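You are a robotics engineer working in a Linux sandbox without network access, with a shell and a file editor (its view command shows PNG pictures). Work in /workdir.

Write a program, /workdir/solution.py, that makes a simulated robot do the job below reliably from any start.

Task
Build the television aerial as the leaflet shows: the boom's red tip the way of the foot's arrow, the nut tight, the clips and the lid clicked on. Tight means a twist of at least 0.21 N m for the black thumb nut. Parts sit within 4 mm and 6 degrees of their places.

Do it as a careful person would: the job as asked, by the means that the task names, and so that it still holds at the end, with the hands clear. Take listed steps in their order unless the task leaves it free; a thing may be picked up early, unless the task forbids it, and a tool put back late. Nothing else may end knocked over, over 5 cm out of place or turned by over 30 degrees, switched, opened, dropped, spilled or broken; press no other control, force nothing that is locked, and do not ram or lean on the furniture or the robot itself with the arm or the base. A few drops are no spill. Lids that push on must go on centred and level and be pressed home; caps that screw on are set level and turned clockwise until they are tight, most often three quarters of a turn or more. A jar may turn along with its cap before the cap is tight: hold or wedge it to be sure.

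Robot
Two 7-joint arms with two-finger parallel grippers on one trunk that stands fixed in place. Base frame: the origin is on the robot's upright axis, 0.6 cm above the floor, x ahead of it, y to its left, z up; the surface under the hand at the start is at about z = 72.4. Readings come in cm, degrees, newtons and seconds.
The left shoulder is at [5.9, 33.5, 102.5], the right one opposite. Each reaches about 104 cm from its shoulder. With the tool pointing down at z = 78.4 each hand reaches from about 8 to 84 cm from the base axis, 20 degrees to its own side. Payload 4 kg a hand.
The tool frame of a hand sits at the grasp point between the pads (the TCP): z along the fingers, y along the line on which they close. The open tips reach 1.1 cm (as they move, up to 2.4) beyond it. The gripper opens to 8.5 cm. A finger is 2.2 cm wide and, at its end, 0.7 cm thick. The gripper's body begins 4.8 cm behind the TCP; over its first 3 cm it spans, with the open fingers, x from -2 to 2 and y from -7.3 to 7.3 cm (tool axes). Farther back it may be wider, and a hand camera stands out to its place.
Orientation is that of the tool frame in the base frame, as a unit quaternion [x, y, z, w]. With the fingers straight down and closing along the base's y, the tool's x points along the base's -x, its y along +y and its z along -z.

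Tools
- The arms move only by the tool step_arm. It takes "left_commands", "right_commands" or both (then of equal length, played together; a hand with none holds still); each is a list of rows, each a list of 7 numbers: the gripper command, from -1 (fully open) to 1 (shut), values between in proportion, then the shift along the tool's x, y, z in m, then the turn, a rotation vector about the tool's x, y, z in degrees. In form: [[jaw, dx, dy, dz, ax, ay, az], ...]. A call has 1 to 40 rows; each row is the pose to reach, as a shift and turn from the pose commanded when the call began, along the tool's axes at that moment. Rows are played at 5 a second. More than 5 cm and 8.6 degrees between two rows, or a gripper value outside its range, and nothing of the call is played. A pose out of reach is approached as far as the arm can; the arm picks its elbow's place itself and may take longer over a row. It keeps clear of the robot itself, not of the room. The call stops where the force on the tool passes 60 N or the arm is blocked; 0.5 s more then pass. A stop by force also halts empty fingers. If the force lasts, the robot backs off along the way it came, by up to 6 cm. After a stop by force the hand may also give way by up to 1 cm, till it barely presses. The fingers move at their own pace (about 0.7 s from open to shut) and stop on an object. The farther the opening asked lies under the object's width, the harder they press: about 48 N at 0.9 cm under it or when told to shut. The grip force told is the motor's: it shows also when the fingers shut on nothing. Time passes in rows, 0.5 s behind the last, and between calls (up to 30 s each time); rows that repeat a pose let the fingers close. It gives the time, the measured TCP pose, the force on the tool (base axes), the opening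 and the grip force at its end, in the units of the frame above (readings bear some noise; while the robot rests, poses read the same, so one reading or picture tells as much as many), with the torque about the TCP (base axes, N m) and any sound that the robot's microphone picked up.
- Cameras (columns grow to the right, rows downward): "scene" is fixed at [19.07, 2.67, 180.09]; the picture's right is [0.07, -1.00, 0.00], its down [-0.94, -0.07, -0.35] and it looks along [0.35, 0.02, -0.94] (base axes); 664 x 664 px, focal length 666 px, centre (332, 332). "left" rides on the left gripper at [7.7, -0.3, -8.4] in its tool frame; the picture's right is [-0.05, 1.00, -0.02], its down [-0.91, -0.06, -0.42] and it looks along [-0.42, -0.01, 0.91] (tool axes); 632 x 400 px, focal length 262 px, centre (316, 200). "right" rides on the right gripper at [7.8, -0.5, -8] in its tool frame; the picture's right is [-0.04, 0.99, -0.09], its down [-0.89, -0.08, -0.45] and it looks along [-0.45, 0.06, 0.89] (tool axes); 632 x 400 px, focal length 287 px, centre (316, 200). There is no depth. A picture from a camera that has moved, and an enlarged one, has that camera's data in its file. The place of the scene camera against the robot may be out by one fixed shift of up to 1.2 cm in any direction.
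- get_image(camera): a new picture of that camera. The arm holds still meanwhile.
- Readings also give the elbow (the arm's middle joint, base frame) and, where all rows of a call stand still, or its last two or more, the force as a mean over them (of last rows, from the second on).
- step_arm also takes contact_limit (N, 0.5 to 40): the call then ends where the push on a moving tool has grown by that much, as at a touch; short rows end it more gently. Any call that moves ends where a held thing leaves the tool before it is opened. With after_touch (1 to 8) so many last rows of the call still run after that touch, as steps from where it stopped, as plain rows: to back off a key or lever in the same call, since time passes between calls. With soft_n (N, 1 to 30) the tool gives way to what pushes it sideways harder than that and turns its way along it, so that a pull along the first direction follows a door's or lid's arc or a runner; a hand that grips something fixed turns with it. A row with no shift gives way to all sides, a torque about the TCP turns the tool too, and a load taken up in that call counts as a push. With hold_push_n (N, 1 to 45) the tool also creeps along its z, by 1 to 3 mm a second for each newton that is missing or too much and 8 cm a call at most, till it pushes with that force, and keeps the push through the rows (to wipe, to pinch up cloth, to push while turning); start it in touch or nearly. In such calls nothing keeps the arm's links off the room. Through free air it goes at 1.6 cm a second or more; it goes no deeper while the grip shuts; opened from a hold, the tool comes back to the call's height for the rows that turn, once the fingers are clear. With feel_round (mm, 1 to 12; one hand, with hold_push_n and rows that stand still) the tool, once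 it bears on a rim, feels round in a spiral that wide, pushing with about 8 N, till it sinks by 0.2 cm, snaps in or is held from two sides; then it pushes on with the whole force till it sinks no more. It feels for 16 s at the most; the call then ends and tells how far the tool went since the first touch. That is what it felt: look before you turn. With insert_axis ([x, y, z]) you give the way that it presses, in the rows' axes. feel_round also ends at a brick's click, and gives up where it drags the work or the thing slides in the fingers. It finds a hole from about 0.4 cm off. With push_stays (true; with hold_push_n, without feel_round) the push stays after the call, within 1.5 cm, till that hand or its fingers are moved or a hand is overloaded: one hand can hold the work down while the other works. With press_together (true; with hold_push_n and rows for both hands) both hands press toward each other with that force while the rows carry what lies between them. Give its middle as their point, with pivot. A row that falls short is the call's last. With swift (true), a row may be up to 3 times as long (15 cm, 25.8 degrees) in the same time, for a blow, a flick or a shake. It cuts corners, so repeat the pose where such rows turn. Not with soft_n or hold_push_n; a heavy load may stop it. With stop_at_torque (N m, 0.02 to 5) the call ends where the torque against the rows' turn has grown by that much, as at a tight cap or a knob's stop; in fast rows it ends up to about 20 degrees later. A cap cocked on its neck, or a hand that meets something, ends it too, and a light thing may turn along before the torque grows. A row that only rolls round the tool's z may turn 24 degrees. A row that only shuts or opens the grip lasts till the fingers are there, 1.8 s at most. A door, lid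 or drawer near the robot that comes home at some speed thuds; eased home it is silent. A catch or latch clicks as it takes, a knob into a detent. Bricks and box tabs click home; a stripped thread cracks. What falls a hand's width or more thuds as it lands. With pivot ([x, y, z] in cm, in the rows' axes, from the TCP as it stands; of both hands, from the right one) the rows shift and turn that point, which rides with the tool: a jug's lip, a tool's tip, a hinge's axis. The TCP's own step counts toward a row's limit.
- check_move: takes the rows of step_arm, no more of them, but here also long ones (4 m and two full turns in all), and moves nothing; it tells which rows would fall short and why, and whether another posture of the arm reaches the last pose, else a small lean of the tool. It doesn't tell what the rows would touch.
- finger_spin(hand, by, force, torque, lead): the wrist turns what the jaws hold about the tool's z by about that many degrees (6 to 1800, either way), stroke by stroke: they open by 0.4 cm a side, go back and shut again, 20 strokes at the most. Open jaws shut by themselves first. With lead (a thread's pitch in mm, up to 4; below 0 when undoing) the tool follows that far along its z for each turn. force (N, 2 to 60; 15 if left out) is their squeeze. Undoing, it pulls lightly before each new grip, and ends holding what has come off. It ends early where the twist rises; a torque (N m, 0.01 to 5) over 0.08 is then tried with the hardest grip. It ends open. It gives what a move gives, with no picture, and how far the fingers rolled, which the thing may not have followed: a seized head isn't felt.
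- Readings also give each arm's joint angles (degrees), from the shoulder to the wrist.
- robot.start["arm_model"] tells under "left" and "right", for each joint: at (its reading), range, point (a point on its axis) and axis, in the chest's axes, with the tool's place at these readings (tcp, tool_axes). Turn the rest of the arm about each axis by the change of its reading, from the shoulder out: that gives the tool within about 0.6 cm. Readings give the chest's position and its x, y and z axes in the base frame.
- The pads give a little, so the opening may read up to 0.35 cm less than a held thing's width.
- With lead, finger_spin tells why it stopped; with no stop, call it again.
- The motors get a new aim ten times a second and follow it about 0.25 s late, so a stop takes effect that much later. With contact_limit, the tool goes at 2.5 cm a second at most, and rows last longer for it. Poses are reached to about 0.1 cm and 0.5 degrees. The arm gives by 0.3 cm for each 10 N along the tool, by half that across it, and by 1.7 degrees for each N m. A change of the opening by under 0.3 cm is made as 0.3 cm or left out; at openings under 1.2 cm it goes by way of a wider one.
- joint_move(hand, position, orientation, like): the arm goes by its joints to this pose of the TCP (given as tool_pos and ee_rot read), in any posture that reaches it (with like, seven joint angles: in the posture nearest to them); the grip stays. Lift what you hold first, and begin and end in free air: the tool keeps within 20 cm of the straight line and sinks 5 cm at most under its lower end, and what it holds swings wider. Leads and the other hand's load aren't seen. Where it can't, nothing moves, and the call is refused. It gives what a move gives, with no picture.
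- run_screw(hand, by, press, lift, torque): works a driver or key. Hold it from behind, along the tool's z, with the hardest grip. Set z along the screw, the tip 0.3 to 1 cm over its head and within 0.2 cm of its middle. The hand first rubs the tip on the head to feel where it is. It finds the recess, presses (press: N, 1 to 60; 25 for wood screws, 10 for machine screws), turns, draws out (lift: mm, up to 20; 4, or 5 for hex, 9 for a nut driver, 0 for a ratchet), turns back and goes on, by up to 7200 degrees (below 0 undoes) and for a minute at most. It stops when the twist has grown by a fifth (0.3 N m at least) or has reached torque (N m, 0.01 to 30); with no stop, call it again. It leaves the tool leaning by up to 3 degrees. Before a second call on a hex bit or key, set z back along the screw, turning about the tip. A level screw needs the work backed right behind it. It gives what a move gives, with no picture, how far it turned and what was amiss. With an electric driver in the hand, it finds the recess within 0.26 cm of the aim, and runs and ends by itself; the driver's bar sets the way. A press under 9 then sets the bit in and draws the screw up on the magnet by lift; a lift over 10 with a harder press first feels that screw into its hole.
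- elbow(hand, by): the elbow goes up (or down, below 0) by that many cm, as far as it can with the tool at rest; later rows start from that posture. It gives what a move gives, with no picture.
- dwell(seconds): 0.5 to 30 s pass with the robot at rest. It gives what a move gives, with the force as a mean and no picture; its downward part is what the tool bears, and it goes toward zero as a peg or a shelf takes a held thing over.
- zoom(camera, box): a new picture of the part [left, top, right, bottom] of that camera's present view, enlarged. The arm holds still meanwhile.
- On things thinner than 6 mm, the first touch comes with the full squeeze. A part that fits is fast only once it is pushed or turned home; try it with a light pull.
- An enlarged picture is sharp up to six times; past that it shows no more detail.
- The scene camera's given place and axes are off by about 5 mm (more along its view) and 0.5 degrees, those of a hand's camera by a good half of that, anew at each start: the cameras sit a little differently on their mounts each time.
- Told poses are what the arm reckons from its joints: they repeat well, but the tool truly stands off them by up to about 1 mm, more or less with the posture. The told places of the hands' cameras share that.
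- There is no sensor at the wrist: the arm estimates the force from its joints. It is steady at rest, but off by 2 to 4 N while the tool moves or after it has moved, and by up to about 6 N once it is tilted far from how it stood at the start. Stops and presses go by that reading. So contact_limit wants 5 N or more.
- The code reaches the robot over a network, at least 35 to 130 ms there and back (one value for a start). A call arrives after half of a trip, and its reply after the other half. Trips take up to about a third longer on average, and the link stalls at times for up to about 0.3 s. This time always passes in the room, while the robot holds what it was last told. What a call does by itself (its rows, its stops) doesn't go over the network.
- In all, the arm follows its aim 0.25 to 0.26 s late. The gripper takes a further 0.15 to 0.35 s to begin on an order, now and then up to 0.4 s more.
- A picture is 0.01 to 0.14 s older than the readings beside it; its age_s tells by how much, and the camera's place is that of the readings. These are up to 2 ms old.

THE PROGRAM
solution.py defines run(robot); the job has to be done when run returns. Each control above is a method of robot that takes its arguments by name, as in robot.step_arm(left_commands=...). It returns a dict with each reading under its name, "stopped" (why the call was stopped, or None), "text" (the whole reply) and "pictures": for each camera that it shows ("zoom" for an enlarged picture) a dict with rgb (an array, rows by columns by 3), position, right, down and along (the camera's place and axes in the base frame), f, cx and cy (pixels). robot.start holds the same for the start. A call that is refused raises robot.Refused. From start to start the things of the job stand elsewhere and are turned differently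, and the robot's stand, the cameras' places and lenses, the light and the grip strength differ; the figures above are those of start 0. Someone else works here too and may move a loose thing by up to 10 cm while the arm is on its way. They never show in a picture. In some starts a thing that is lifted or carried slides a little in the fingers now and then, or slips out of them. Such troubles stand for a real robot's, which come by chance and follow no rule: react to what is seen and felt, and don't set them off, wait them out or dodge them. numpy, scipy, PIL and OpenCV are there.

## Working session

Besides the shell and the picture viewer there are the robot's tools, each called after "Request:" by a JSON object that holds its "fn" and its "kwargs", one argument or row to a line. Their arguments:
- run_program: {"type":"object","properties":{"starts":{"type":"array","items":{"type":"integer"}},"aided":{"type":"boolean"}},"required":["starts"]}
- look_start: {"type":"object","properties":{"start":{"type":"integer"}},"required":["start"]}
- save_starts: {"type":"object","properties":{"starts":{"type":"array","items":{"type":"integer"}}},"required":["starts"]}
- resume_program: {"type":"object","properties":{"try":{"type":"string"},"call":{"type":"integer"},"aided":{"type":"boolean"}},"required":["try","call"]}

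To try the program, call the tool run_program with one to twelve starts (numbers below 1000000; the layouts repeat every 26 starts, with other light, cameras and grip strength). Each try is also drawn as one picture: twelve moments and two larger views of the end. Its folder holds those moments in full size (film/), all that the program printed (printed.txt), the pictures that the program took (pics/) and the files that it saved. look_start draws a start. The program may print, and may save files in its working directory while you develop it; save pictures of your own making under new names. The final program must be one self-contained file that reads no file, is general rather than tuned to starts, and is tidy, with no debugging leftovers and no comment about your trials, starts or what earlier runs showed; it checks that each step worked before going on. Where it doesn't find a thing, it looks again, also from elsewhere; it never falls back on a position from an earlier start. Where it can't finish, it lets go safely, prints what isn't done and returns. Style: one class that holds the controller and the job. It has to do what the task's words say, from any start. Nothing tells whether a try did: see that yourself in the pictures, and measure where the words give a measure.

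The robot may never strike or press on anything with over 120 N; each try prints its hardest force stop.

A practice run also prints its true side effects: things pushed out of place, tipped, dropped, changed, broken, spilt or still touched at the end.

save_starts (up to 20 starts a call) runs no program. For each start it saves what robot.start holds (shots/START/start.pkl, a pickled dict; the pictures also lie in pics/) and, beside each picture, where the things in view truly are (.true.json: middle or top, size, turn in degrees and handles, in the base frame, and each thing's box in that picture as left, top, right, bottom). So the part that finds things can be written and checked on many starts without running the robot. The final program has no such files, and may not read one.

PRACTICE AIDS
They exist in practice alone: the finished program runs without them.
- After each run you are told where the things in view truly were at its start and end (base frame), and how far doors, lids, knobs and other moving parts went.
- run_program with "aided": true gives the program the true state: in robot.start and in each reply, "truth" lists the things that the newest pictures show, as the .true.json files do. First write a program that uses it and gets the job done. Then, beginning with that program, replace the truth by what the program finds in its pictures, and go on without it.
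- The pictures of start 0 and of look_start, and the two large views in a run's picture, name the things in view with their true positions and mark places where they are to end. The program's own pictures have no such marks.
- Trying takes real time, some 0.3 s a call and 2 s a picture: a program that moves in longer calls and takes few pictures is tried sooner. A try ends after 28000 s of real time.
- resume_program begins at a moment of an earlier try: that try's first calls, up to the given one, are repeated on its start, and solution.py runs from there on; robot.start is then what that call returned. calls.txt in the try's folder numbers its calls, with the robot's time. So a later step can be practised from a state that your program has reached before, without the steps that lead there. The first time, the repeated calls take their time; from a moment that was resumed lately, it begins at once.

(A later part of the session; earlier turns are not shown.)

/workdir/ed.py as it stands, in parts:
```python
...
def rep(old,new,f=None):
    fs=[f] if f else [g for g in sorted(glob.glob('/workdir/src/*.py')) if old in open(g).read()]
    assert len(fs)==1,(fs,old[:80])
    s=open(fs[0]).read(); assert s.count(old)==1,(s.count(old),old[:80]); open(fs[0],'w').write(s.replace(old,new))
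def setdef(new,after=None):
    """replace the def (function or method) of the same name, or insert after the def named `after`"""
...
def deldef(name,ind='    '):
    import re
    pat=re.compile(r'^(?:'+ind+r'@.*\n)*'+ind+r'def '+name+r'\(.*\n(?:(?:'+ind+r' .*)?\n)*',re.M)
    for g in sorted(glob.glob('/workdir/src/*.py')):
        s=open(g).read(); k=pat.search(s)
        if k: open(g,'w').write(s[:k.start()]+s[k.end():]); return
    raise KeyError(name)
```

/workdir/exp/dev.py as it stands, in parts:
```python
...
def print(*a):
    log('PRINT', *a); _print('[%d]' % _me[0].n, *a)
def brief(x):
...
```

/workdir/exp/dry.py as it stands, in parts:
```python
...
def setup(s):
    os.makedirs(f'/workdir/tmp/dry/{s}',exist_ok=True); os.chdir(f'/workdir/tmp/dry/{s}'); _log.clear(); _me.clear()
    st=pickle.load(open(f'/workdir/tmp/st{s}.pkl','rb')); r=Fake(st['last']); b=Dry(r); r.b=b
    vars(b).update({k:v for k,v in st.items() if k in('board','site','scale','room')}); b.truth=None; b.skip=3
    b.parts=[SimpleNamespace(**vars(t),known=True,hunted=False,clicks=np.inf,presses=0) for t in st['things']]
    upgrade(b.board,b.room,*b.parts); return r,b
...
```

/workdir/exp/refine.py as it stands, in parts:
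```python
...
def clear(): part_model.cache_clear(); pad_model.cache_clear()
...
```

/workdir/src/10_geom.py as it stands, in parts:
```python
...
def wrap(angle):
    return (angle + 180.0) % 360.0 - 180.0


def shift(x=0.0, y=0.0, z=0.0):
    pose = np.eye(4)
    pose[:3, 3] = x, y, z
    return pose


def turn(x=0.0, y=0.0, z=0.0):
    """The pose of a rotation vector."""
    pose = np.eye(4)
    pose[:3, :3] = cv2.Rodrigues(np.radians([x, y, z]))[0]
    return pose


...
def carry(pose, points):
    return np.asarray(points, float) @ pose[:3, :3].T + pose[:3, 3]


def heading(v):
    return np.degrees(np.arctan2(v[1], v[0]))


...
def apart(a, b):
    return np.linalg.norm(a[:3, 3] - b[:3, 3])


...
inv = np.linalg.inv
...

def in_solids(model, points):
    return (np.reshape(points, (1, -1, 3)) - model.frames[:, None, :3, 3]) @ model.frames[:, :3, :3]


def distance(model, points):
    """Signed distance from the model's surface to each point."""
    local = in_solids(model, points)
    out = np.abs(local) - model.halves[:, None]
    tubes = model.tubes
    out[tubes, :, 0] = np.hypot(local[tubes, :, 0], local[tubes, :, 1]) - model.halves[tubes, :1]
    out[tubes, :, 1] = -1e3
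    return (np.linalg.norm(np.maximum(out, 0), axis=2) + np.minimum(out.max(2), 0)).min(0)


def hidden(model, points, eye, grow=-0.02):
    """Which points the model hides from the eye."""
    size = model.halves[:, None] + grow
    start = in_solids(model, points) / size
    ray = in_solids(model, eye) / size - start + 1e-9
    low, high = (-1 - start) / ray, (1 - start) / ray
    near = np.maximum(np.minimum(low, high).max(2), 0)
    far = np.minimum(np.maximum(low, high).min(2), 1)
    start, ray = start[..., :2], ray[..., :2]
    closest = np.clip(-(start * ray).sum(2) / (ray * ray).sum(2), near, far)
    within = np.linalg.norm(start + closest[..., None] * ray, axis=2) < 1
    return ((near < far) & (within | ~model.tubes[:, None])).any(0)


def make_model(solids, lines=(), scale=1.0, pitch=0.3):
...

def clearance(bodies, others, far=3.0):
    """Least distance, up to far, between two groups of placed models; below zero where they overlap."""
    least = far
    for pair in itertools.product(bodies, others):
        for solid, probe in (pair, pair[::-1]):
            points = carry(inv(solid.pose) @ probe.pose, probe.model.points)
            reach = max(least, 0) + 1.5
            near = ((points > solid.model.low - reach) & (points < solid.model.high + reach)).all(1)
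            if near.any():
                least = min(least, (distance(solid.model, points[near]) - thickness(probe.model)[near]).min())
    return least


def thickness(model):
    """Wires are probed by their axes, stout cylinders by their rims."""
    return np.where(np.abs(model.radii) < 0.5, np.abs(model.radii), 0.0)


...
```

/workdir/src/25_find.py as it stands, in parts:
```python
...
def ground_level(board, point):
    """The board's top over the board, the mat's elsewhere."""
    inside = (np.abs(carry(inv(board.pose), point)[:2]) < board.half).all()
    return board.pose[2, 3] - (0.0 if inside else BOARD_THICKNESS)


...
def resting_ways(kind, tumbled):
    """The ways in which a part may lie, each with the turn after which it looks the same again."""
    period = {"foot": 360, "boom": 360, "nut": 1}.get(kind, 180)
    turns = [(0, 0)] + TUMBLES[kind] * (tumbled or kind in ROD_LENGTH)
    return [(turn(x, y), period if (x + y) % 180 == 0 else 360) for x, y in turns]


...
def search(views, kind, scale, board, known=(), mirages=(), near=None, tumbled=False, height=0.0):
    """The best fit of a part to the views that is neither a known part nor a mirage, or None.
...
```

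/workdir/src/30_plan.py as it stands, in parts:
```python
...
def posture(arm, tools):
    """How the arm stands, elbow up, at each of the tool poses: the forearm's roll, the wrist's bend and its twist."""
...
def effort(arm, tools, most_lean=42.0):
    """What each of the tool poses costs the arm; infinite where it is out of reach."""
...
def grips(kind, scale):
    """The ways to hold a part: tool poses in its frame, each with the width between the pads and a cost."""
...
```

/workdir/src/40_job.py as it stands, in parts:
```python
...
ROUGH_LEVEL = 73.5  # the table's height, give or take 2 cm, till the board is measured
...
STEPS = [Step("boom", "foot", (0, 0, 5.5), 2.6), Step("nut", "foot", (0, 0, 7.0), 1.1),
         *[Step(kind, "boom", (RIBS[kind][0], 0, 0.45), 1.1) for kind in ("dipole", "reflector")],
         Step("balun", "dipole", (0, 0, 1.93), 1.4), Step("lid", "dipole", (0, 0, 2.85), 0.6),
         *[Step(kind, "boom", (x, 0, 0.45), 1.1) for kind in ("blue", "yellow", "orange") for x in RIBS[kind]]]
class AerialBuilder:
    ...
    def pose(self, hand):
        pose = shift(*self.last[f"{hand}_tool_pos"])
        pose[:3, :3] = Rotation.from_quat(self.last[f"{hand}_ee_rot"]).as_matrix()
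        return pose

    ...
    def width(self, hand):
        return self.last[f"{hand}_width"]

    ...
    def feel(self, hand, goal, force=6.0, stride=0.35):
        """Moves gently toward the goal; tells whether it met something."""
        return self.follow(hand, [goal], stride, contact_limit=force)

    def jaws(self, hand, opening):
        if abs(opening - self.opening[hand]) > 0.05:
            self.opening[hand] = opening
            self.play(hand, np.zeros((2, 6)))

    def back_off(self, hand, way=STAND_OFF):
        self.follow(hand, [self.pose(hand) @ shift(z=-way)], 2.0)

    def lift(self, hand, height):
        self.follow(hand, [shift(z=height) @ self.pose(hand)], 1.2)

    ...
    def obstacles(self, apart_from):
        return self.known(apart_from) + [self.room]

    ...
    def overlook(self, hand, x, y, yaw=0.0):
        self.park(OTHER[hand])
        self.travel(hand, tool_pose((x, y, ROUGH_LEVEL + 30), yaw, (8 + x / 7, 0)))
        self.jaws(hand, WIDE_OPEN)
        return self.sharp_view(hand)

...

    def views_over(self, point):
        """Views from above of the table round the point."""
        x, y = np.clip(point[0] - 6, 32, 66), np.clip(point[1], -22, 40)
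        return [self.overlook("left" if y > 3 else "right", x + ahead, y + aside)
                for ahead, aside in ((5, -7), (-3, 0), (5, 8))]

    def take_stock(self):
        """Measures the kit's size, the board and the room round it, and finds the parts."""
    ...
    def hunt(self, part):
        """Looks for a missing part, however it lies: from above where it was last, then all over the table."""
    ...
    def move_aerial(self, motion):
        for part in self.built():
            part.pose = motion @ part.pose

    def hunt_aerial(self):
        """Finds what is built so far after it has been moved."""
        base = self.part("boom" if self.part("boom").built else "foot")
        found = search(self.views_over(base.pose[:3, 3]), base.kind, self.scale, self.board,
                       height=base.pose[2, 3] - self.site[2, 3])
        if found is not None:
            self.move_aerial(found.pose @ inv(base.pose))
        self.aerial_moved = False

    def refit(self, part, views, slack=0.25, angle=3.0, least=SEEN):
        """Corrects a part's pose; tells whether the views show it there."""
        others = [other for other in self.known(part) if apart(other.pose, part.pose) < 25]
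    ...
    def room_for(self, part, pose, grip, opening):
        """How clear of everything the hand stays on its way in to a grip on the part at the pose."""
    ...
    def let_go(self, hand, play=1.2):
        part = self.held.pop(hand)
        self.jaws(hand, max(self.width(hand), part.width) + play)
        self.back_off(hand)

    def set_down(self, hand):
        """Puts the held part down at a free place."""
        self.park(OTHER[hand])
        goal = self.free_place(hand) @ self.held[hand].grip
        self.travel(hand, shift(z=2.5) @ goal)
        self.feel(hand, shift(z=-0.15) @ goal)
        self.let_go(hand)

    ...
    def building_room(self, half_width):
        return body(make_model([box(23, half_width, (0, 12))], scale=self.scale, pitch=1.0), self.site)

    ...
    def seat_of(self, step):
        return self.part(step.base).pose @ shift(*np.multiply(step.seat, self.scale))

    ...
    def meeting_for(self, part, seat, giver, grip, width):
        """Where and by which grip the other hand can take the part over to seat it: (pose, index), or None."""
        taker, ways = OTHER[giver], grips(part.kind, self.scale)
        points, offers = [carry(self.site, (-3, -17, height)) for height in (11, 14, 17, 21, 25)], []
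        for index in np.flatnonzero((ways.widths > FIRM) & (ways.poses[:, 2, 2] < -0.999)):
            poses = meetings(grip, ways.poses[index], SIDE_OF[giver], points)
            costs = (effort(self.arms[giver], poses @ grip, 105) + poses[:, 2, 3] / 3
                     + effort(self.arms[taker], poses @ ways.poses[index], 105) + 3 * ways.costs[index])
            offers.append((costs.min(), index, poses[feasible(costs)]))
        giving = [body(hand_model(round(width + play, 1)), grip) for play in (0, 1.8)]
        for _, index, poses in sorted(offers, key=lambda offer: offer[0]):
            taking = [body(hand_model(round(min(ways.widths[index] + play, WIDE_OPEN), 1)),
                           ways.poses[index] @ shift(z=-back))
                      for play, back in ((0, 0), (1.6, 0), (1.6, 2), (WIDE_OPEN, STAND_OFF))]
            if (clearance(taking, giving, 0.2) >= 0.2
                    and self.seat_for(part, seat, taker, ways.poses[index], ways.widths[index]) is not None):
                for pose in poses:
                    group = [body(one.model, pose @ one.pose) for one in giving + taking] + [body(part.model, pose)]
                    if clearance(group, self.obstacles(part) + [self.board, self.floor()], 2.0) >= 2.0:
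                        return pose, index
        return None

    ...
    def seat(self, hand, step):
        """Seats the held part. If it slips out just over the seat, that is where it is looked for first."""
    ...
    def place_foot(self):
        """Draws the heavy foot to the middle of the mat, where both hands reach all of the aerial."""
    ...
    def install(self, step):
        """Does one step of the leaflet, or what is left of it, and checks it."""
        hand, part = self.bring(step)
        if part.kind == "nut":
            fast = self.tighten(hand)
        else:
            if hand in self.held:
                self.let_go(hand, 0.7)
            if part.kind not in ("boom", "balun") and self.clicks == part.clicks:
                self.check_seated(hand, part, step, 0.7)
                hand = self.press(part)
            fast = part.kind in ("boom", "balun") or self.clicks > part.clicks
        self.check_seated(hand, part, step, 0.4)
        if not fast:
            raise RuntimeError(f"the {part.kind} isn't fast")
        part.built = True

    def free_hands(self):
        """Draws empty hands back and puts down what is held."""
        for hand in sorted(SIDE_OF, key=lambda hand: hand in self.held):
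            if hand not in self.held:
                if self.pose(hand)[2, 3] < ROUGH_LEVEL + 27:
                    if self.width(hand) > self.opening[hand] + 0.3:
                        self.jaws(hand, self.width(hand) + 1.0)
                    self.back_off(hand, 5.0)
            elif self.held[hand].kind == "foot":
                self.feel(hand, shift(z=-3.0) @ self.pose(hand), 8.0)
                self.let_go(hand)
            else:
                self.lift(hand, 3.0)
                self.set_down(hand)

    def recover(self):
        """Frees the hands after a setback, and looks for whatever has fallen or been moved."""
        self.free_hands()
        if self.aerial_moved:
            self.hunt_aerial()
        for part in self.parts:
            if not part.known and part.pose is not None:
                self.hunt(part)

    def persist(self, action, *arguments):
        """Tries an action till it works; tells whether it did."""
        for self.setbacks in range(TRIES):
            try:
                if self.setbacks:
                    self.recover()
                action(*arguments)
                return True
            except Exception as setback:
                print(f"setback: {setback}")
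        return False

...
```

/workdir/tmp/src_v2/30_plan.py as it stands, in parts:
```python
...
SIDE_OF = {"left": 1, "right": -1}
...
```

```bash
cd /workdir && python3 - <<'E'
from ed import *
setdef('''
    def views_over(self, point):
        """Views from above of the table round the point, taken with an empty hand."""
        x, y = np.clip(point[0] - 6, 32, 66), np.clip(point[1], -22, 40)
        hand = min(SIDE_OF, key=lambda hand: (hand in self.held, SIDE_OF[hand] * (3 - y)))
        return [self.overlook(hand, x + ahead, y + aside) for ahead, aside in ((5, -7), (-3, 0), (5, 8))]
''')
setdef('''
    def hunt_aerial(self):
        """Finds what is built so far after it has been moved; a bare foot is to go back to its site."""
        base = self.part("boom" if self.part("boom").built else "foot")
        found = search(self.views_over(base.pose[:3, 3]), base.kind, self.scale, self.board,
                       height=base.pose[2, 3] - self.site[2, 3])
        if found is not None:
            self.move_aerial(found.pose @ inv(base.pose))
        base.built = base.kind == "boom" or apart(base.pose, self.site) < 3
        self.aerial_moved = False
''')
rep('''        """Does one step of the leaflet, or what is left of it, and checks it."""
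''','''        """Does one step of the leaflet, or what is left of it, and checks it."""
        if not self.part("foot").built:
            self.place_foot()
''')
setdef('''
    def withdraw(self):
        """Draws the hands back from the work; the heavy foot is let down where it is."""
        for hand in sorted(SIDE_OF, key=lambda hand: hand in self.held):
            if hand not in self.held:
                if self.pose(hand)[2, 3] < ROUGH_LEVEL + 27:
                    if self.width(hand) > self.opening[hand] + 0.3:
                        self.jaws(hand, self.width(hand) + 1.0)
                    self.back_off(hand, 5.0)
            elif self.held[hand].kind == "foot":
                self.feel(hand, shift(z=-3.0) @ self.pose(hand), 8.0)
                self.let_go(hand)
            else:
                self.lift(hand, 3.0)
''','free_hands')
deldef('free_hands')
setdef('''
    def recover(self):
        """Frees the hands after a setback, and looks for whatever has fallen or been moved."""
        self.withdraw()
        if self.aerial_moved:
            self.hunt_aerial()
        for hand in list(self.held):
            self.set_down(hand)
        for part in self.parts:
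            if not part.known and part.pose is not None:
                self.hunt(part)
''')
rep("                self.free_hands()\n","                self.recover()\n")
rep('''points, offers = [carry(self.site, (-3, -17, height)) for height in (11, 14, 17, 21, 25)], []''',
    '''points, offers = [carry(self.part("foot").pose, (-3, -17, height)) for height in (11, 14, 17, 21, 25)], []''')
E
cat > exp/fuzz.py <<'E'
"""planner fuzz: a part is dropped somewhere on its way. fuzz.py from to [near]"""
from dry import *
from builtins import print
import dry, lib
SETS=[0,1,2,3,4,8,9,11,26]
def case(seed,near=None):
    g=np.random.default_rng(seed); s=SETS[g.integers(len(SETS))]; r,b=setup(s); k=int(g.integers(len(STEPS)))
    os.makedirs(f'/workdir/tmp/dry/f{seed%2}',exist_ok=True); os.chdir(f'/workdir/tmp/dry/f{seed%2}')
    foot=b.part('foot'); foot.pose=b.site; foot.built=True
    for st in STEPS[:k]:
        p=next(p for p in b.parts if p.kind==st.kind and not p.built); p.pose=b.seat_of(st); p.built=True
    st=STEPS[k]; p=next(p for p in b.parts if p.kind==st.kind and not p.built); seat=b.seat_of(st); start=p.pose
    b.parts=[q for q in b.parts if q is p or q.built or q.kind!=p.kind and clearance([q],[b.building_room(8)])>0]
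    u=g.random(); near=g.random()<.5 if near is None else near
    for _ in range(999):
        ways=resting_ways(p.kind,True); w=int(g.integers(len(ways))); R=turn(z=g.uniform(0,360) if p.kind!='boom' else 90+g.normal()*15)@ways[w][0]
        uu=1 if near else g.random()
        c=start[:3,3]*(1-uu)+seat[:3,3]*uu+g.normal(size=3)*3; P=shift(*c)@R@shift(*-p.model.middle); pts=carry(P,p.model.points)
        z=max(ground_level(b.board,q) for q in pts); onfoot=(np.abs(carry(inv(b.site),c)[:2])<np.array([8.4,5.4])*b.scale).all()
        if onfoot: z=b.site[2,3]+1.2*b.scale
        p.pose=shift(z=z-pts[:,2].min())@P
        if clearance([p],b.obstacles(p))>-.05: break
    return r,b,p,st,f'{seed} set{s} {brief(st)} way{w} at {carry(inv(b.site),c)[:2].round(1)} yaw {wrap(heading(R[:3,1])-90):.0f} foot{int(onfoot)}'
if __name__=='__main__':
    out=[]; dry._print=lambda *a,**k:(out.append(a[1]) if 'file' not in k else print(*a,**k))
    for seed in (range(int(sys.argv[1]),int(sys.argv[2]),2) if sys.argv[1]!='-' else map(int,sys.argv[2:])):
        r,b,p,st,d=case(seed); out.clear(); b.skip=0; t=time.time(); lib.TRIES=4
        ok=b.persist(b.install,st)
        print('OK  ' if ok else 'FAIL',d,'cpu %.0f'%(time.time()-t),'lim',getattr(r,'lim',0),len(out),list(dict.fromkeys(o[9:] for o in out)),flush=True)
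E
cd exp; export OMP_NUM_THREADS=1; (timeout 560 python3 fuzz.py 0 200 > ../tmp/o1 2>&1 &  timeout 560 python3 fuzz.py 1 200 > ../tmp/o2 2>&1; wait); cat ../tmp/o1 ../tmp/o2 | cut -c1-4 | sort | uniq -c;  cat ../tmp/o1 ../tmp/o2 | grep -v "lim 0 0 \[\]" | sort -k4,5 | cut -c1-170
```

```text
      2 FAIL
     20 OK  
     11 setb
FAIL 19 set8 lid@0 way0 at [-14.9  -1.1] yaw 112 foot0 cpu 15 lim 5 0 []
FAIL 9 set3 orange@13.2 way2 at [10.5 -3.2] yaw -102 foot0 cpu 14 lim 5 0 []
setback: no way to grip the lid
setback: no way to grip the lid
setback: no way to grip the lid
setback: no way to grip the lid
setback: no way to grip the orange
setback: no way to grip the orange
setback: no way to grip the orange
setback: no way to grip the orange
setback: no free way for the left hand
setback: no free way for the right hand
setback: no free way for the right hand
```

```bash
cd /workdir; cat tmp/o1 tmp/o2 | grep -v setb | cut -c1-120; ps aux | grep python | head; tail -5 tmp/dry/f0/log.txt tmp/dry/f1/log.txt | cut -c1-200
```

```text
OK   0 set11 blue@-3.4 way0 at [-5.7  3.7] yaw -164 foot1 cpu 130 lim 0 0 []
OK   2 set11 reflector@-18.5 way1 at [-1.3 -8.6] yaw -144 foot0 cpu 3 lim 0 0 []
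OK   4 set9 orange@17.6 way2 at [-15.9 -12.7] yaw -141 foot0 cpu 20 lim 0 0 []
OK   1 set4 blue@-7.6 way2 at [-6.   1.3] yaw -76 foot1 cpu 64 lim 0 0 []
OK   3 set11 nut@0 way2 at [-20.2 -11.9] yaw 34 foot0 cpu 2 lim 0 0 []
OK   5 set9 yellow@8.8 way1 at [-14.1 -19.7] yaw 19 foot0 cpu 1 lim 0 0 []
OK   7 set26 blue@-3.4 way2 at [ 5.4 -3.5] yaw 108 foot1 cpu 3 lim 0 0 []
FAIL 9 set3 orange@13.2 way2 at [10.5 -3.2] yaw -102 foot0 cpu 14 lim 5 0 []
OK   11 set1 nut@0 way2 at [-3.1 -4.8] yaw 53 foot1 cpu 19 lim 0 0 []
OK   13 set26 orange@13.2 way2 at [12.  -5.6] yaw 28 foot0 cpu 3 lim 0 0 []
OK   15 set26 yellow@4.4 way0 at [ 2.7 -3.1] yaw 165 foot1 cpu 78 lim 0 0 []
OK   17 set9 orange@13.2 way2 at [-12.1 -11.5] yaw 77 foot0 cpu 2 lim 0 0 []
FAIL 19 set8 lid@0 way0 at [-14.9  -1.1] yaw 112 foot0 cpu 15 lim 5 0 []
OK   21 set2 yellow@8.8 way0 at [-23.7 -15.4] yaw -117 foot0 cpu 1 lim 0 0 []
OK   23 set0 yellow@4.4 way0 at [ 5.4 -2.5] yaw -102 foot1 cpu 50 lim 0 0 []
OK   25 set4 nut@0 way1 at [ 2.8 -3.1] yaw 1 foot1 cpu 41 lim 0 0 []
OK   27 set0 yellow@4.4 way0 at [3.  3.8] yaw 106 foot1 cpu 22 lim 0 0 []
OK   29 set26 boom@0 way2 at [  5.2 -16.7] yaw -89 foot0 cpu 3 lim 0 0 []
OK   31 set4 orange@13.2 way0 at [-10.1 -14.3] yaw -116 foot0 cpu 7 lim 0 0 []
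OK   33 set11 lid@0 way1 at [ -3.  -13.9] yaw -148 foot0 cpu 1 lim 0 0 []
OK   35 set0 balun@0 way0 at [ 31.2 -16.8] yaw 35 foot0 cpu 0 lim 0 0 []
OK   37 set1 yellow@4.4 way2 at [-3.5 -1.9] yaw 115 foot1 cpu 30 lim 0 0 []
agent    17106  0.0  0.0   4320  2652 ?        S    20:49   0:00 grep pythontail: option used in invalid context -- 5
```

```bash
cd /workdir/exp && sed -i 's/    out=\[\]; dry._print=.*/    out=[]; lib.print=out.append/' fuzz.py && export OMP_NUM_THREADS=1; for d in ../tmp/dry/f0 ../tmp/dry/f1; do tail -n 4 $d/log.txt | cut -c1-160; done; timeout 200 python3 -m cProfile -s cumtime fuzz.py - 37 2>&1 | grep -v "dev:\|importlib" | head -32 | cut -c1-150
```

```text
   0    0.0     > plan_grip blueP(40.61 -1.72 76.15 y-4.5 t90.0) f f
   0    0.0    > uncover blueP(40.61 -1.72 76.15 y-4.5 t90.0)
   0    0.0    > plan_fetch blueP(40.61 -1.72 76.15 y-4.5 t90.0) P(42.57 -4.88 80.28 y95.8 t0.0)
   0    0.0     > plan_grip blueP(40.61 -1.72 76.15 y-4.5 t90.0) f f
   2    3.4  > bring blue@-7.6
   2    3.4   > fetch blue P(34.70 -4.70 78.80 y89.5 t0.0)
   2    3.4    > plan_fetch blueP(35.73 -3.41 73.98 y-151.5 t0.0) P(34.70 -4.70 78.80 y89.5 t0.0)
   2    3.4     > plan_grip blueP(35.73 -3.41 73.98 y-151.5 t0.0) f f
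OK   37 set1 yellow@4.4 way2 at [-3.5 -1.9] yaw 115 foot1 cpu 35 lim 0 0 []
         14167968 function calls (14151700 primitive calls) in 35.776 seconds

   Ordered by: cumulative time

   ncalls  tottime  percall  cumtime  percall filename:lineno(function)
    405/1    0.003    0.000   35.777   35.777 {built-in method builtins.exec}
        1    0.000    0.000   35.777   35.777 fuzz.py:1(<module>)
        1    0.000    0.000   35.275   35.275 40_job.py:770(persist)
        1    0.000    0.000   35.275   35.275 40_job.py:726(install)
        1    0.000    0.000   35.072   35.072 40_job.py:710(bring)
        1    0.000    0.000   34.832   34.832 40_job.py:537(fetch)
        3    0.004    0.001   34.249   11.416 40_job.py:509(plan_fetch)
        3    0.040    0.013   33.737   11.246 40_job.py:346(plan_grip)
     9930    4.245    0.000   33.502    0.003 10_geom.py:190(clearance)
     3330    0.108    0.000   32.501    0.010 40_job.py:336(room_for)
   152717    4.319    0.000   21.392    0.000 10_geom.py:114(distance)
  1147692   15.244    0.000   15.244    0.000 {method 'reduce' of 'numpy.ufunc' objects}
  197/171    0.000    0.000   12.121    0.071 {built-in method builtins.next}
        2    0.000    0.000   12.120    6.060 40_job.py:543(<genexpr>)
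        1    0.000    0.000   11.586   11.586 40_job.py:401(pick_up)
        1    0.000    0.000   11.580   11.580 40_job.py:384(take)
   152986    0.063    0.000    8.934    0.000 {method 'max' of 'numpy.ndarray' objects}
   152986    0.037    0.000    8.871    0.000 _methods.py:41(_amax)
   158769    0.884    0.000    4.608    0.000 _linalg.py:2623(norm)
   152717    2.943    0.000    3.201    0.000 10_geom.py:110(in_solids)
   268878    1.082    0.000    2.417    0.000 _linalg.py:557(inv)
   265047    0.116    0.000    2.275    0.000 {method 'all' of 'numpy.ndarray' objects}
   265811    0.063    0.000    2.161    0.000 _methods.py:66(_all)
   275628    1.864    0.000    1.938    0.000 10_geom.py:52(carry)
       16    0.007    0.000    1.358    0.085 40_job.py:487(meeting_for)
       57    0.003    0.000    1.122    0.020 __init__.py:1(<module>)
```

```bash
cd /workdir && python3 - <<'E'
from ed import *
setdef('''
def in_solids(model, points):
    """The points in each solid's own axes, as [axis, solid, point]."""
    offsets = np.reshape(points, (-1, 3)).T - model.frames[:, :3, 3:]
    return (model.frames[:, :3, :3].swapaxes(1, 2) @ offsets).swapaxes(0, 1)
''')
setdef('''
def distance(model, points):
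    """Signed distance from the model's surface to each point."""
    local, halves, tubes = in_solids(model, points), model.halves.T[..., None], model.tubes
    out = np.abs(local) - halves
    out[0, tubes] = np.linalg.norm(local[:2, tubes], axis=0) - halves[0, tubes]
    out[1, tubes] = -1e3
    return (np.linalg.norm(np.maximum(out, 0), axis=0) + np.minimum(out.max(0), 0)).min(0)
''')
setdef('''
def hidden(model, points, eye, grow=-0.02):
    """Which points the model hides from the eye."""
    size = model.halves.T[..., None] + grow
    start = in_solids(model, points) / size
    ray = in_solids(model, eye) / size - start + 1e-9
    low, high = (-1 - start) / ray, (1 - start) / ray
    near = np.maximum(np.minimum(low, high).max(0), 0)
    far = np.minimum(np.maximum(low, high).min(0), 1)
    start, ray = start[:2], ray[:2]
    closest = np.clip(-(start * ray).sum(0) / (ray * ray).sum(0), near, far)
    within = np.linalg.norm(start + closest * ray, axis=0) < 1
    return ((near < far) & (within | ~model.tubes[:, None])).any(0)
''')
setdef('''
def clearance(bodies, others, far=3.0):
    """Least distance, from -0.5 up to far, between two groups of placed models; below zero where they overlap."""
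    least = far
    for pair in sorted(itertools.product(bodies, others), key=lambda pair: apart(pair[0].pose, pair[1].pose)):
        for solid, probe in (pair, pair[::-1]):
            points, reach = carry(inv(solid.pose) @ probe.pose, probe.model.points), max(least, 0) + 1.5
            near = ((points > solid.model.low - reach) & (points < solid.model.high + reach)).all(1)
            if near.any():
                least = min(least, (distance(solid.model, points[near]) - thickness(probe.model)[near]).min())
            if least < -0.5:
                return -0.5
    return least
''')
E
cd exp; export OMP_NUM_THREADS=1;  timeout 200 python3 -m cProfile -s cumtime fuzz.py - 37 2>&1 | grep -v "dev:\|importlib" | head -24 | cut -c1-150 | grep "OK\|FAIL\|job\|geom"; timeout 300 python3 -m cProfile -s cumtime fuzz.py - 0 2>&1 | grep -v "dev:\|importlib" | head -24 | cut -c1-150 | grep "OK\|FAIL\|job\|geom"
```

```text
OK   37 set1 yellow@4.4 way2 at [-3.5 -1.9] yaw 115 foot1 cpu 9 lim 0 0 []
        1    0.000    0.000    9.465    9.465 40_job.py:770(persist)
        1    0.000    0.000    9.464    9.464 40_job.py:726(install)
        1    0.000    0.000    9.286    9.286 40_job.py:710(bring)
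        1    0.000    0.000    9.081    9.081 40_job.py:537(fetch)
        3    0.003    0.001    8.625    2.875 40_job.py:509(plan_fetch)
        3    0.020    0.007    8.125    2.708 40_job.py:346(plan_grip)
     9930    1.507    0.000    7.930    0.001 10_geom.py:191(clearance)
     3330    0.065    0.000    7.148    0.002 40_job.py:336(room_for)
        2    0.000    0.000    3.376    1.688 40_job.py:543(<genexpr>)
    52395    1.016    0.000    3.004    0.000 10_geom.py:116(distance)
        1    0.000    0.000    2.759    2.759 40_job.py:401(pick_up)
        1    0.000    0.000    2.754    2.754 40_job.py:384(take)
       16    0.006    0.000    1.080    0.068 40_job.py:487(meeting_for)
OK   0 set11 blue@-3.4 way0 at [-5.7  3.7] yaw -164 foot1 cpu 31 lim 0 1 ['no free way for the right hand']
        1    0.000    0.000   30.747   30.747 40_job.py:770(persist)
        2    0.000    0.000   30.408   15.204 40_job.py:726(install)
        2    0.000    0.000   30.344   15.172 40_job.py:710(bring)
        2    0.000    0.000   30.158   15.079 40_job.py:537(fetch)
        6    0.068    0.011   28.680    4.780 40_job.py:346(plan_grip)
    14640    0.279    0.000   27.604    0.002 40_job.py:336(room_for)
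    44327    5.051    0.000   26.889    0.001 10_geom.py:191(clearance)
        5    0.001    0.000   26.158    5.232 40_job.py:509(plan_fetch)
        3    0.000    0.000   12.934    4.311 40_job.py:543(<genexpr>)
   142673    3.036    0.000    8.995    0.000 10_geom.py:116(distance)
        2    0.000    0.000    4.354    2.177 40_job.py:401(pick_up)
        2    0.000    0.000    4.341    2.171 40_job.py:384(take)
        1    0.000    0.000    3.911    3.911 40_job.py:456(move_aside)
```

```bash
cd /workdir/exp; export OMP_NUM_THREADS=1; (timeout 500 python3 fuzz.py 0 200 > ../tmp/o1 2>&1 &  timeout 500 python3 fuzz.py 1 200 > ../tmp/o2 2>&1; wait); cat ../tmp/o1 ../tmp/o2 | cut -c1-4 | sort | uniq -c;  cat ../tmp/o1 ../tmp/o2 | grep -v "lim 0 0 \[\]" | sort -k4,5 | cut -c1-170
```

```text
     22 FAIL
     92 OK  
FAIL 48 set1 balun@0 way0 at [-10.9  -5.7] yaw -125 foot0 cpu 2 lim 0 4 ['no way to grip the balun']
FAIL 70 set8 balun@0 way0 at [-10.7   4.2] yaw -93 foot0 cpu 2 lim 5 4 ['no way to grip the balun']
FAIL 18 set26 balun@0 way1 at [-14.   -2.8] yaw -11 foot0 cpu 2 lim 0 4 ['no way to grip the balun']
FAIL 22 set9 balun@0 way1 at [-11.4   5.1] yaw 165 foot0 cpu 2 lim 5 4 ['no way to grip the balun']
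FAIL 49 set0 balun@0 way2 at [-14.8  -0.3] yaw 56 foot0 cpu 1 lim 0 4 ['no way to grip the balun']
FAIL 61 set3 balun@0 way2 at [-9.7  5.1] yaw -24 foot0 cpu 1 lim 5 4 ['no way to grip the balun']
FAIL 129 set4 balun@0 way3 at [-6.7 -3.8] yaw -81 foot1 cpu 5 lim 0 4 ['no way to grip the balun']
OK   0 set11 blue@-3.4 way0 at [-5.7  3.7] yaw -164 foot1 cpu 24 lim 0 1 ['no free way for the right hand']
FAIL 92 set4 blue@-3.4 way1 at [-6.1 -3.1] yaw 14 foot1 cpu 79 lim 0 4 ['no way to grip the blue']
FAIL 121 set2 blue@-3.4 way2 at [ -9.7 -11.4] yaw -146 foot0 cpu 27 lim 15 4 ['the right hand was held up on its way']
FAIL 39 set26 blue@-7.6 way0 at [-6.4 -1. ] yaw -151 foot1 cpu 56 lim 0 4 ['no way to grip the blue', 'no free place for the blue']
FAIL 6 set4 blue@-7.6 way1 at [-4.9  0.1] yaw -5 foot1 cpu 103 lim 0 4 ['no way to grip the blue']
OK   69 set0 blue@-7.6 way1 at [-14.7  -9.2] yaw 172 foot0 cpu 2 lim 0 1 ['no free way for the right hand']
FAIL 87 set8 blue@-7.6 way2 at [-10.5   2.9] yaw -96 foot0 cpu 19 lim 5 4 ['no way to grip the blue']
OK   45 set26 blue@-7.6 way2 at [-11.9  -9.2] yaw -176 foot0 cpu 2 lim 0 1 ['no free way for the right hand']
OK   99 set26 blue@-7.6 way2 at [-21.9 -13.6] yaw -139 foot0 cpu 2 lim 0 1 ['no free way for the right hand']
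FAIL 19 set8 lid@0 way0 at [-14.9  -1.1] yaw 112 foot0 cpu 2 lim 5 4 ['no way to grip the lid']
FAIL 26 set11 lid@0 way1 at [-13.9   1.3] yaw -67 foot0 cpu 1 lim 0 4 ['no way to grip the lid']
FAIL 73 set11 lid@0 way3 at [-19.3  -1.4] yaw 79 foot0 cpu 1 lim 0 4 ['no way to grip the lid']
FAIL 44 set9 nut@0 way2 at [2.3 1.8] yaw -116 foot1 cpu 13 lim 5 4 ['no way to grip the nut']
FAIL 28 set8 orange@13.2 way2 at [-11.  -13.6] yaw 18 foot0 cpu 9 lim 0 4 ['no way to grip the orange']
FAIL 9 set3 orange@13.2 way2 at [10.5 -3.2] yaw -102 foot0 cpu 10 lim 5 4 ['no way to grip the orange']
OK   17 set9 orange@13.2 way2 at [-12.1 -11.5] yaw 77 foot0 cpu 2 lim 0 1 ['no free way for the right hand']
OK   66 set26 orange@17.6 way1 at [18.7 -1.3] yaw 166 foot0 cpu 2 lim 0 1 ['no free way for the left hand']
FAIL 82 set9 orange@17.6 way2 at [18.4 -0.6] yaw -17 foot0 cpu 8 lim 5 4 ['no way to grip the orange']
OK   103 set4 reflector@-18.5 way1 at [-20.9   4.9] yaw -51 foot0 cpu 3 lim 0 1 ['no free way for the left hand']
OK   2 set11 reflector@-18.5 way1 at [-1.3 -8.6] yaw -144 foot0 cpu 3 lim 0 1 ['no free way for the left hand']
OK   8 set9 reflector@-18.5 way1 at [-22.9   0.3] yaw -47 foot0 cpu 3 lim 0 1 ['no free way for the left hand']
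OK   60 set1 reflector@-18.5 way2 at [-13.7  -3.1] yaw -49 foot0 cpu 8 lim 0 1 ['no free way for the left hand']
FAIL 47 set0 yellow@4.4 way0 at [2.3 2.4] yaw -12 foot1 cpu 62 lim 0 4 ['no way to grip the yellow']
FAIL 97 set1 yellow@4.4 way1 at [-12.5  -5.7] yaw 65 foot0 cpu 18 lim 0 4 ['no way to grip the yellow']
OK   56 set3 yellow@4.4 way1 at [-21.4 -12.7] yaw -164 foot0 cpu 2 lim 0 1 ['no free way for the right hand']
FAIL 96 set11 yellow@4.4 way2 at [-5.7 -3.5] yaw -169 foot1 cpu 44 lim 0 4 ['no way to grip the yellow']
```

```bash
cd /workdir; for f in runs/0{15,16,17,18,20}_start*/log.txt; do awk -v f=$f '/> close_on/{c=$0} /RAISE .*slipped/{print f, $1, "t", $2, $5; split(c,a," "); print "   picked t",a[2],a[6],a[7],a[8],a[10]; s=1} s&&/> hunt /{print "   lost",$5,$6,$7} s&&/ find /{n=split($0,b,"} "); print "   found",substr(b[n],1,90); s=0}' $f; done
```

```text
runs/016_start1/log.txt 162 t 209.1 nut
   picked t 196.6 nutP(75.13 -39.73 74.39 t0.2)
   lost nut [ 57.55
runs/018_start1/log.txt 574 t 1312.9 orange
   picked t 1298.8 orangeP(70.72 -30.41 75.32 t94.3)
   lost orangeP(70.60 -30.29 82.84
   found orangeP(66.67 -30.99 75.31 y89.8 t94.4) ERR [-0.03 -0.1   0.1 ] yaw 89.8/86.0 tilt 94.4/90
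runs/018_start11/log.txt 110 t 105.3 boom
   picked t 68.9 boomP(56.09 4.94 73.71 t0.3)
   lost boomP(47.55 1.23 76.62
   found boomP(50.54 2.86 73.79 y77.2 t89.5) ERR [ 0.07 -0.06  0.1 ] yaw 77.2/86.0 tilt 89.5/90 z [
runs/018_start6/log.txt 110 t 159.0 boom
   picked t 146.3 boomP(59.43 5.21 74.62 t0.1)
   lost boomP(59.47 5.22 78.61
   found boomP(59.64 4.98 74.66 y88.7 t0.1) ERR [ 0.15 -0.01  0.02] yaw 88.7/89.0 tilt 0.1/0 z [74.
runs/018_start6/log.txt 295 t 717.0 balun
   picked t 698.4 balunP(62.66 28.84 74.72 t0.7)
   lost balunP(47.82 -4.23 85.31
   found balunP(49.79 -4.09 73.85 y109.1 t0.2) ERR [-0.01  0.01  0.06] yaw 109.1/-71.0 tilt 0.2/0 z
runs/020_start8/log.txt 301 t 622.6 balun
   picked t 607.5 balunP(59.07 52.67 74.04 t0.2)
   lost balunP(54.89 7.14 84.26
   found balunP(56.70 9.93 74.08 y123.0 t0.6) ERR [0.1  0.02 0.05] yaw 123.0/-57.0 tilt 0.6/0 z [74
runs/020_start8/log.txt 400 t 788.2 blue
   picked t 770.8 blueP(55.63 4.60 81.50 t46.7)
   lost blueP(51.50 4.85 85.41
   found blueP(48.95 -0.52 74.33 y83.1 t78.6) ERR [ 0.14 -0.    0.12] yaw 83.1/92.0 tilt 78.6/73 z 
```

```bash
cd /workdir/exp; export OMP_NUM_THREADS=1; for k in 2 69 99 121 28; do timeout 100 python3 fuzz.py - $k; grep -v "plan_\|CHECKP" ../tmp/dry/f$((k%2))/log.txt | grep -m1 -B7 RAISE | sed -E 's/ +/ /g; s/F \[.*w /w /; s/ E \[.*//' | cut -c1-170; done
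```

```text
OK   2 set11 reflector@-18.5 way1 at [-1.3 -8.6] yaw -144 foot0 cpu 3 lim 0 1 ['no free way for the left hand']
 4 21.0 . step_ l 17 {'contact_limit': 6.0} T(50.24 -3.13 76.39 y-54 l0,-0) w 2.3 g 0.0 J [39, 53, 0, 79, 0, 49, 15] tw-14
 5 22.1 . step_ l 2 T(50.24 -3.13 76.39 y-54 l0,-0) w 0.8 g 0.0 J [39, 53, 0, 79, 0, 49, 15] tw-14
 5 22.1 < take left cpu 0.3
 6 25.0 . step_ l 11 {'contact_limit': 10.0} T(50.24 -3.13 80.39 y-54 l0,-0) w 0.8 g 0.0 J [39, 49, 0, 77, 0, 54, 15] tw-14
 6 25.0 < pick_up left cpu 0.3
 6 25.0 > hand_over left P(38.54 -16.55 79.14 y86.5 t0.0)
 6 25.0 > travel left T(61.18 1.59 83.92 y0 l-0,-45)
 6 25.0 RAISE no free way for the left hand
OK   69 set0 blue@-7.6 way1 at [-14.7  -9.2] yaw 172 foot0 cpu 3 lim 0 1 ['no free way for the right hand']
 5 19.5 . step_ r 17 {'contact_limit': 6.0} T(44.17 -5.34 75.23 y82 l0,0) w 2.27 g 0.1 J [36, 45, 0, 101, 0, 34, 46] tw45
 6 20.6 . step_ r 2 T(44.17 -5.34 75.23 y82 l0,0) w 0.77 g 0.1 J [36, 45, 0, 101, 0, 34, 46] tw45
 6 20.6 < take right cpu 0.3
 7 23.5 . step_ r 11 {'contact_limit': 10.0} T(44.17 -5.34 79.23 y82 l0,0) w 0.77 g 0.1 J [36, 40, 0, 100, 0, 39, 46] tw45
 7 23.5 < pick_up right cpu 0.3
 7 23.5 > hand_over right P(34.90 -4.73 78.55 y89.8 t0.0)
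 7 23.5 > travel right T(58.23 -2.73 83.57 y-0 l-0,45)
 7 23.5 RAISE no free way for the right hand
OK   99 set26 blue@-7.6 way2 at [-21.9 -13.6] yaw -139 foot0 cpu 3 lim 0 1 ['no free way for the right hand']
 4 23.3 . step_ r 17 {'contact_limit': 6.0} T(51.11 -22.32 76.14 y-49 l0,-0) w 2.27 g 0.0 J [13, 43, 0, 103, 0, 34, -62] tw-63
 5 24.4 . step_ r 2 T(51.11 -22.32 76.14 y-49 l0,-0) w 0.77 g 0.0 J [13, 43, 0, 103, 0, 34, -62] tw-63
 5 24.4 < take right cpu 0.2
 6 27.3 . step_ r 11 {'contact_limit': 10.0} T(51.11 -22.32 80.14 y-49 l0,-0) w 0.77 g 0.0 J [13, 39, 0, 102, 0, 40, -62] tw-63
 6 27.3 < pick_up right cpu 0.2
 6 27.3 > hand_over right P(34.70 -4.70 78.80 y89.5 t0.0)
 6 27.3 > travel right P(56.20 -3.91 83.77 y-90.0 t90.0)
 6 27.3 RAISE no free way for the right hand
FAIL 121 set2 blue@-3.4 way2 at [ -9.7 -11.4] yaw -146 foot0 cpu 29 lim 15 4 ['the right hand was held up on its way']
 9 30.5 . step_ r 2 T(64.26 -15.01 77.63 y11 l-0,-0) w 2.77 g 0.0 J [17, 56, 0, 68, 0, 56, -6] tw-7
 10 32.4 . step_ r 6 T(64.26 -15.01 84.13 y11 l-0,-0) w 2.77 g 0.0 J [17, 51, 0, 65, 0, 64, -6] tw-7
 10 32.4 > pick_up blueT(55.69 -6.49 76.57 y34 l-0,-0) f
 10 32.4 > take blueT(55.69 -6.49 76.57 y34 l-0,-0) f
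 10 32.4 > travel right T(56.45 -0.73 81.75 y-56 l-22,-15)
 11 37.3 . joint r 0 T(56.78 -0.54 81.66 y-56 l-19,-13) w 2.77 g 0.0 J [33, 77, 0, 17, 1, 110, -89] tw-89
 12 38.7 . joint r 0 T(57.55 -0.04 78.48 y-56 l-19,-13) w 2.77 g 0.0 J [33, 84, 0, 6, 1, 113, -89] tw-89
 12 38.7 RAISE the right hand was held up on its way
FAIL 28 set8 orange@13.2 way2 at [-11.  -13.6] yaw 18 foot0 cpu 8 lim 0 4 ['no way to grip the orange']
 7 26.9 . joint r 0 T(55.60 -7.55 81.03 y18 l0,0) w 2.31 g 0.1 J [27, 47, 0, 80, 0, 53, -9] tw-10
 8 29.6 . step_ r 10 {'contact_limit': 6.0} T(55.60 -7.55 78.38 y18 l0,-0) w 2.31 g 0.1 J [27, 49, 0, 81, 0, 49, -9] tw-10
 8 29.6 > let_go right
 9 30.7 . step_ r 2 T(55.60 -7.55 78.38 y18 l0,-0) w 3.51 g 0.1 J [27, 49, 0, 81, 0, 49, -9] tw-10
 10 32.6 . step_ r 6 T(55.60 -7.55 84.88 y18 l0,-0) w 3.51 g 0.1 J [27, 44, 0, 78, 0, 58, -9] tw-10
 10 32.6 > pick_up orangeT(55.60 -7.55 77.19 y-162 l0,-0) f
 10 32.6 > take orangeT(55.60 -7.55 77.19 y-162 l0,-0) f
 10 32.6 RAISE no way to grip the orange
```

```bash
cd /workdir/exp; export OMP_NUM_THREADS=1; cat > /tmp/d.py <<'E'
import sys; sys.path.insert(0,'/workdir/exp')
from fuzz import *
r,b,p,st,d=case(28); W=grips(p.kind,b.scale); seat=b.seat_of(st); print(d,b.scale)
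arm=b.arms['right']
for x in (35,45,55,62):
  for z in (84,90,98):
    for y in (0,8):
      T=np.array([shift(x,y,z)@turn(z=yaw)@turn(x=-90)@turn(z=rl) for yaw in (0,-25) for rl in (0,90,180,270)]); s=posture(arm,T)
      print(x,y,z,effort(arm,T,105),'bend',s.bend[::4],'roll',s.roll[::4],'reach',s.reach[::4])
I=[i for i in np.flatnonzero((W.poses[:,2,2]>.999)&(W.widths<1)) if abs(W.poses[i][1,3])>4]
for i in I[:6]: print(i,W.poses[i][:3,3],[b.meeting_for(p,seat,h,W.poses[i],W.widths[i]) is not None for h in SIDE_OF])
p.pose=shift(55.6,-7.55,77.19)@turn(z=-162)@turn(x=180)
for i in I[:6]: print(b.room_for(p,p.pose,W.poses[i],2))
E
python3 /tmp/d.py
```

```text
28 set8 orange@13.2 way2 at [-11.  -13.6] yaw 18 foot0 0.977
35 0 84 [13.37 12.97 13.02 14.61   inf   inf   inf   inf] bend [ 91.88 123.96] roll [ 94.75 119.96] reach [34.46 24.98]
35 8 84 [13.41 13.07 13.15   inf   inf   inf   inf   inf] bend [ 96.04 127.21] roll [109.19 148.39] reach [35.96 27.85]
35 0 90 [13.31 12.97 13.04   inf   inf   inf   inf   inf] bend [ 91.48 123.06] roll [ 94.89 120.98] reach [31.65 20.93]
35 8 90 [13.36 13.07 13.17   inf   inf   inf   inf   inf] bend [ 94.45 124.09] roll [109.6  149.73] reach [33.27 24.29]
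35 0 98 [13.19 12.97 13.1    inf   inf   inf   inf   inf] bend [ 90.54 117.04] roll [ 95.08 126.22] reach [29.43 17.4 ]
35 8 98 [13.26 13.07 13.22   inf   inf   inf   inf   inf] bend [ 90.92 113.66] roll [110.06 152.89] reach [31.17 21.32]
45 0 84 [13.15 12.96 13.12   inf 13.42 13.   13.05 14.6 ] bend [ 90.12 106.15] roll [ 93.8  123.73] reach [43.21 32.28]
45 8 84 [13.19 13.02 13.2    inf   inf   inf   inf   inf] bend [ 89.83 106.82] roll [105.2  140.53] reach [44.41 34.55]
45 0 90 [13.12 12.96 13.16   inf 13.36 13.   13.07   inf] bend [ 89.82 103.53] roll [ 93.8  124.74] reach [41.   29.26]
45 8 90 [13.16 13.02 13.24   inf   inf   inf   inf   inf] bend [ 88.67 103.11] roll [105.15 141.34] reach [42.27 31.75]
45 0 98 [13.06 12.96 13.24   inf   inf   inf   inf   inf] bend [89.24 96.98] roll [ 93.73 126.4 ] reach [39.31 26.84]
45 8 98 [13.12 13.02 13.32   inf   inf   inf   inf   inf] bend [86.47 94.67] roll [104.8  142.38] reach [40.63 29.54]
55 0 84 [13.04 12.96 13.29   inf 13.2  12.98 13.11   inf] bend [89.17 93.83] roll [ 92.91 123.51] reach [52.4  40.74]
55 8 84 [13.07 13.   13.35   inf   inf   inf   inf   inf] bend [86.29 92.2 ] roll [101.64 135.56] reach [53.4  42.56]
55 0 90 [13.03 12.96 13.34   inf 13.17 12.98 13.14   inf] bend [88.98 91.27] roll [ 92.85 123.68] reach [50.6  38.39]
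55 8 90 [13.06 13.   13.4  14.66   inf   inf   inf   inf] bend [85.56 88.97] roll [101.38 135.59] reach [51.63 40.32]
55 0 98 [13.   12.96 13.45 14.4  13.11 12.98 13.2    inf] bend [88.63 86.13] roll [ 92.7 123.5] reach [49.25 36.59]
55 8 98 [13.04 13.   13.5  14.39   inf   inf   inf   inf] bend [84.22 82.64] roll [100.77 135.13] reach [50.3  38.61]
62 0 84 [13.   12.96 13.47 14.34 13.11 12.97 13.19   inf] bend [88.74 86.91] roll [ 92.33 122.16] reach [59.   47.02]
62 8 84 [13.03 12.99 13.53 14.32   inf   inf   inf   inf] bend [84.64 84.06] roll [ 99.29 132.12] reach [59.89 48.61]
62 0 90 [12.99 12.96 13.53 14.23 13.09 12.97 13.22   inf] bend [88.61 84.68] roll [ 92.26 121.9 ] reach [57.4  45.01]
62 8 90 [13.02 12.99 13.58 14.22   inf   inf   inf   inf] bend [84.15 81.33] roll [ 98.99 131.73] reach [58.32 46.66]
62 0 98 [12.98 12.97 13.65 14.03 13.06 12.97 13.3    inf] bend [88.38 80.49] roll [ 92.1  121.01] reach [56.21 43.47]
62 8 98 [13.01 13.   13.71 14.03   inf   inf   inf   inf] bend [83.25 76.23] roll [ 98.34 130.57] reach [57.14 45.19]
7724 [ 0.   -4.3   0.64] [True, True]
7725 [ 0.   -4.3   0.35] [True, True]
7726 [ 0.  -4.3  0.2] [True, True]
7727 [ 0.   -4.3   0.64] [True, True]
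7728 [ 0.   -4.3   0.35] [True, True]
7729 [ 0.  -4.3  0.2] [True, True]
-1.0
-1.0
-0.28485356776758
-1.0
-1.0
-0.28485356776758
```

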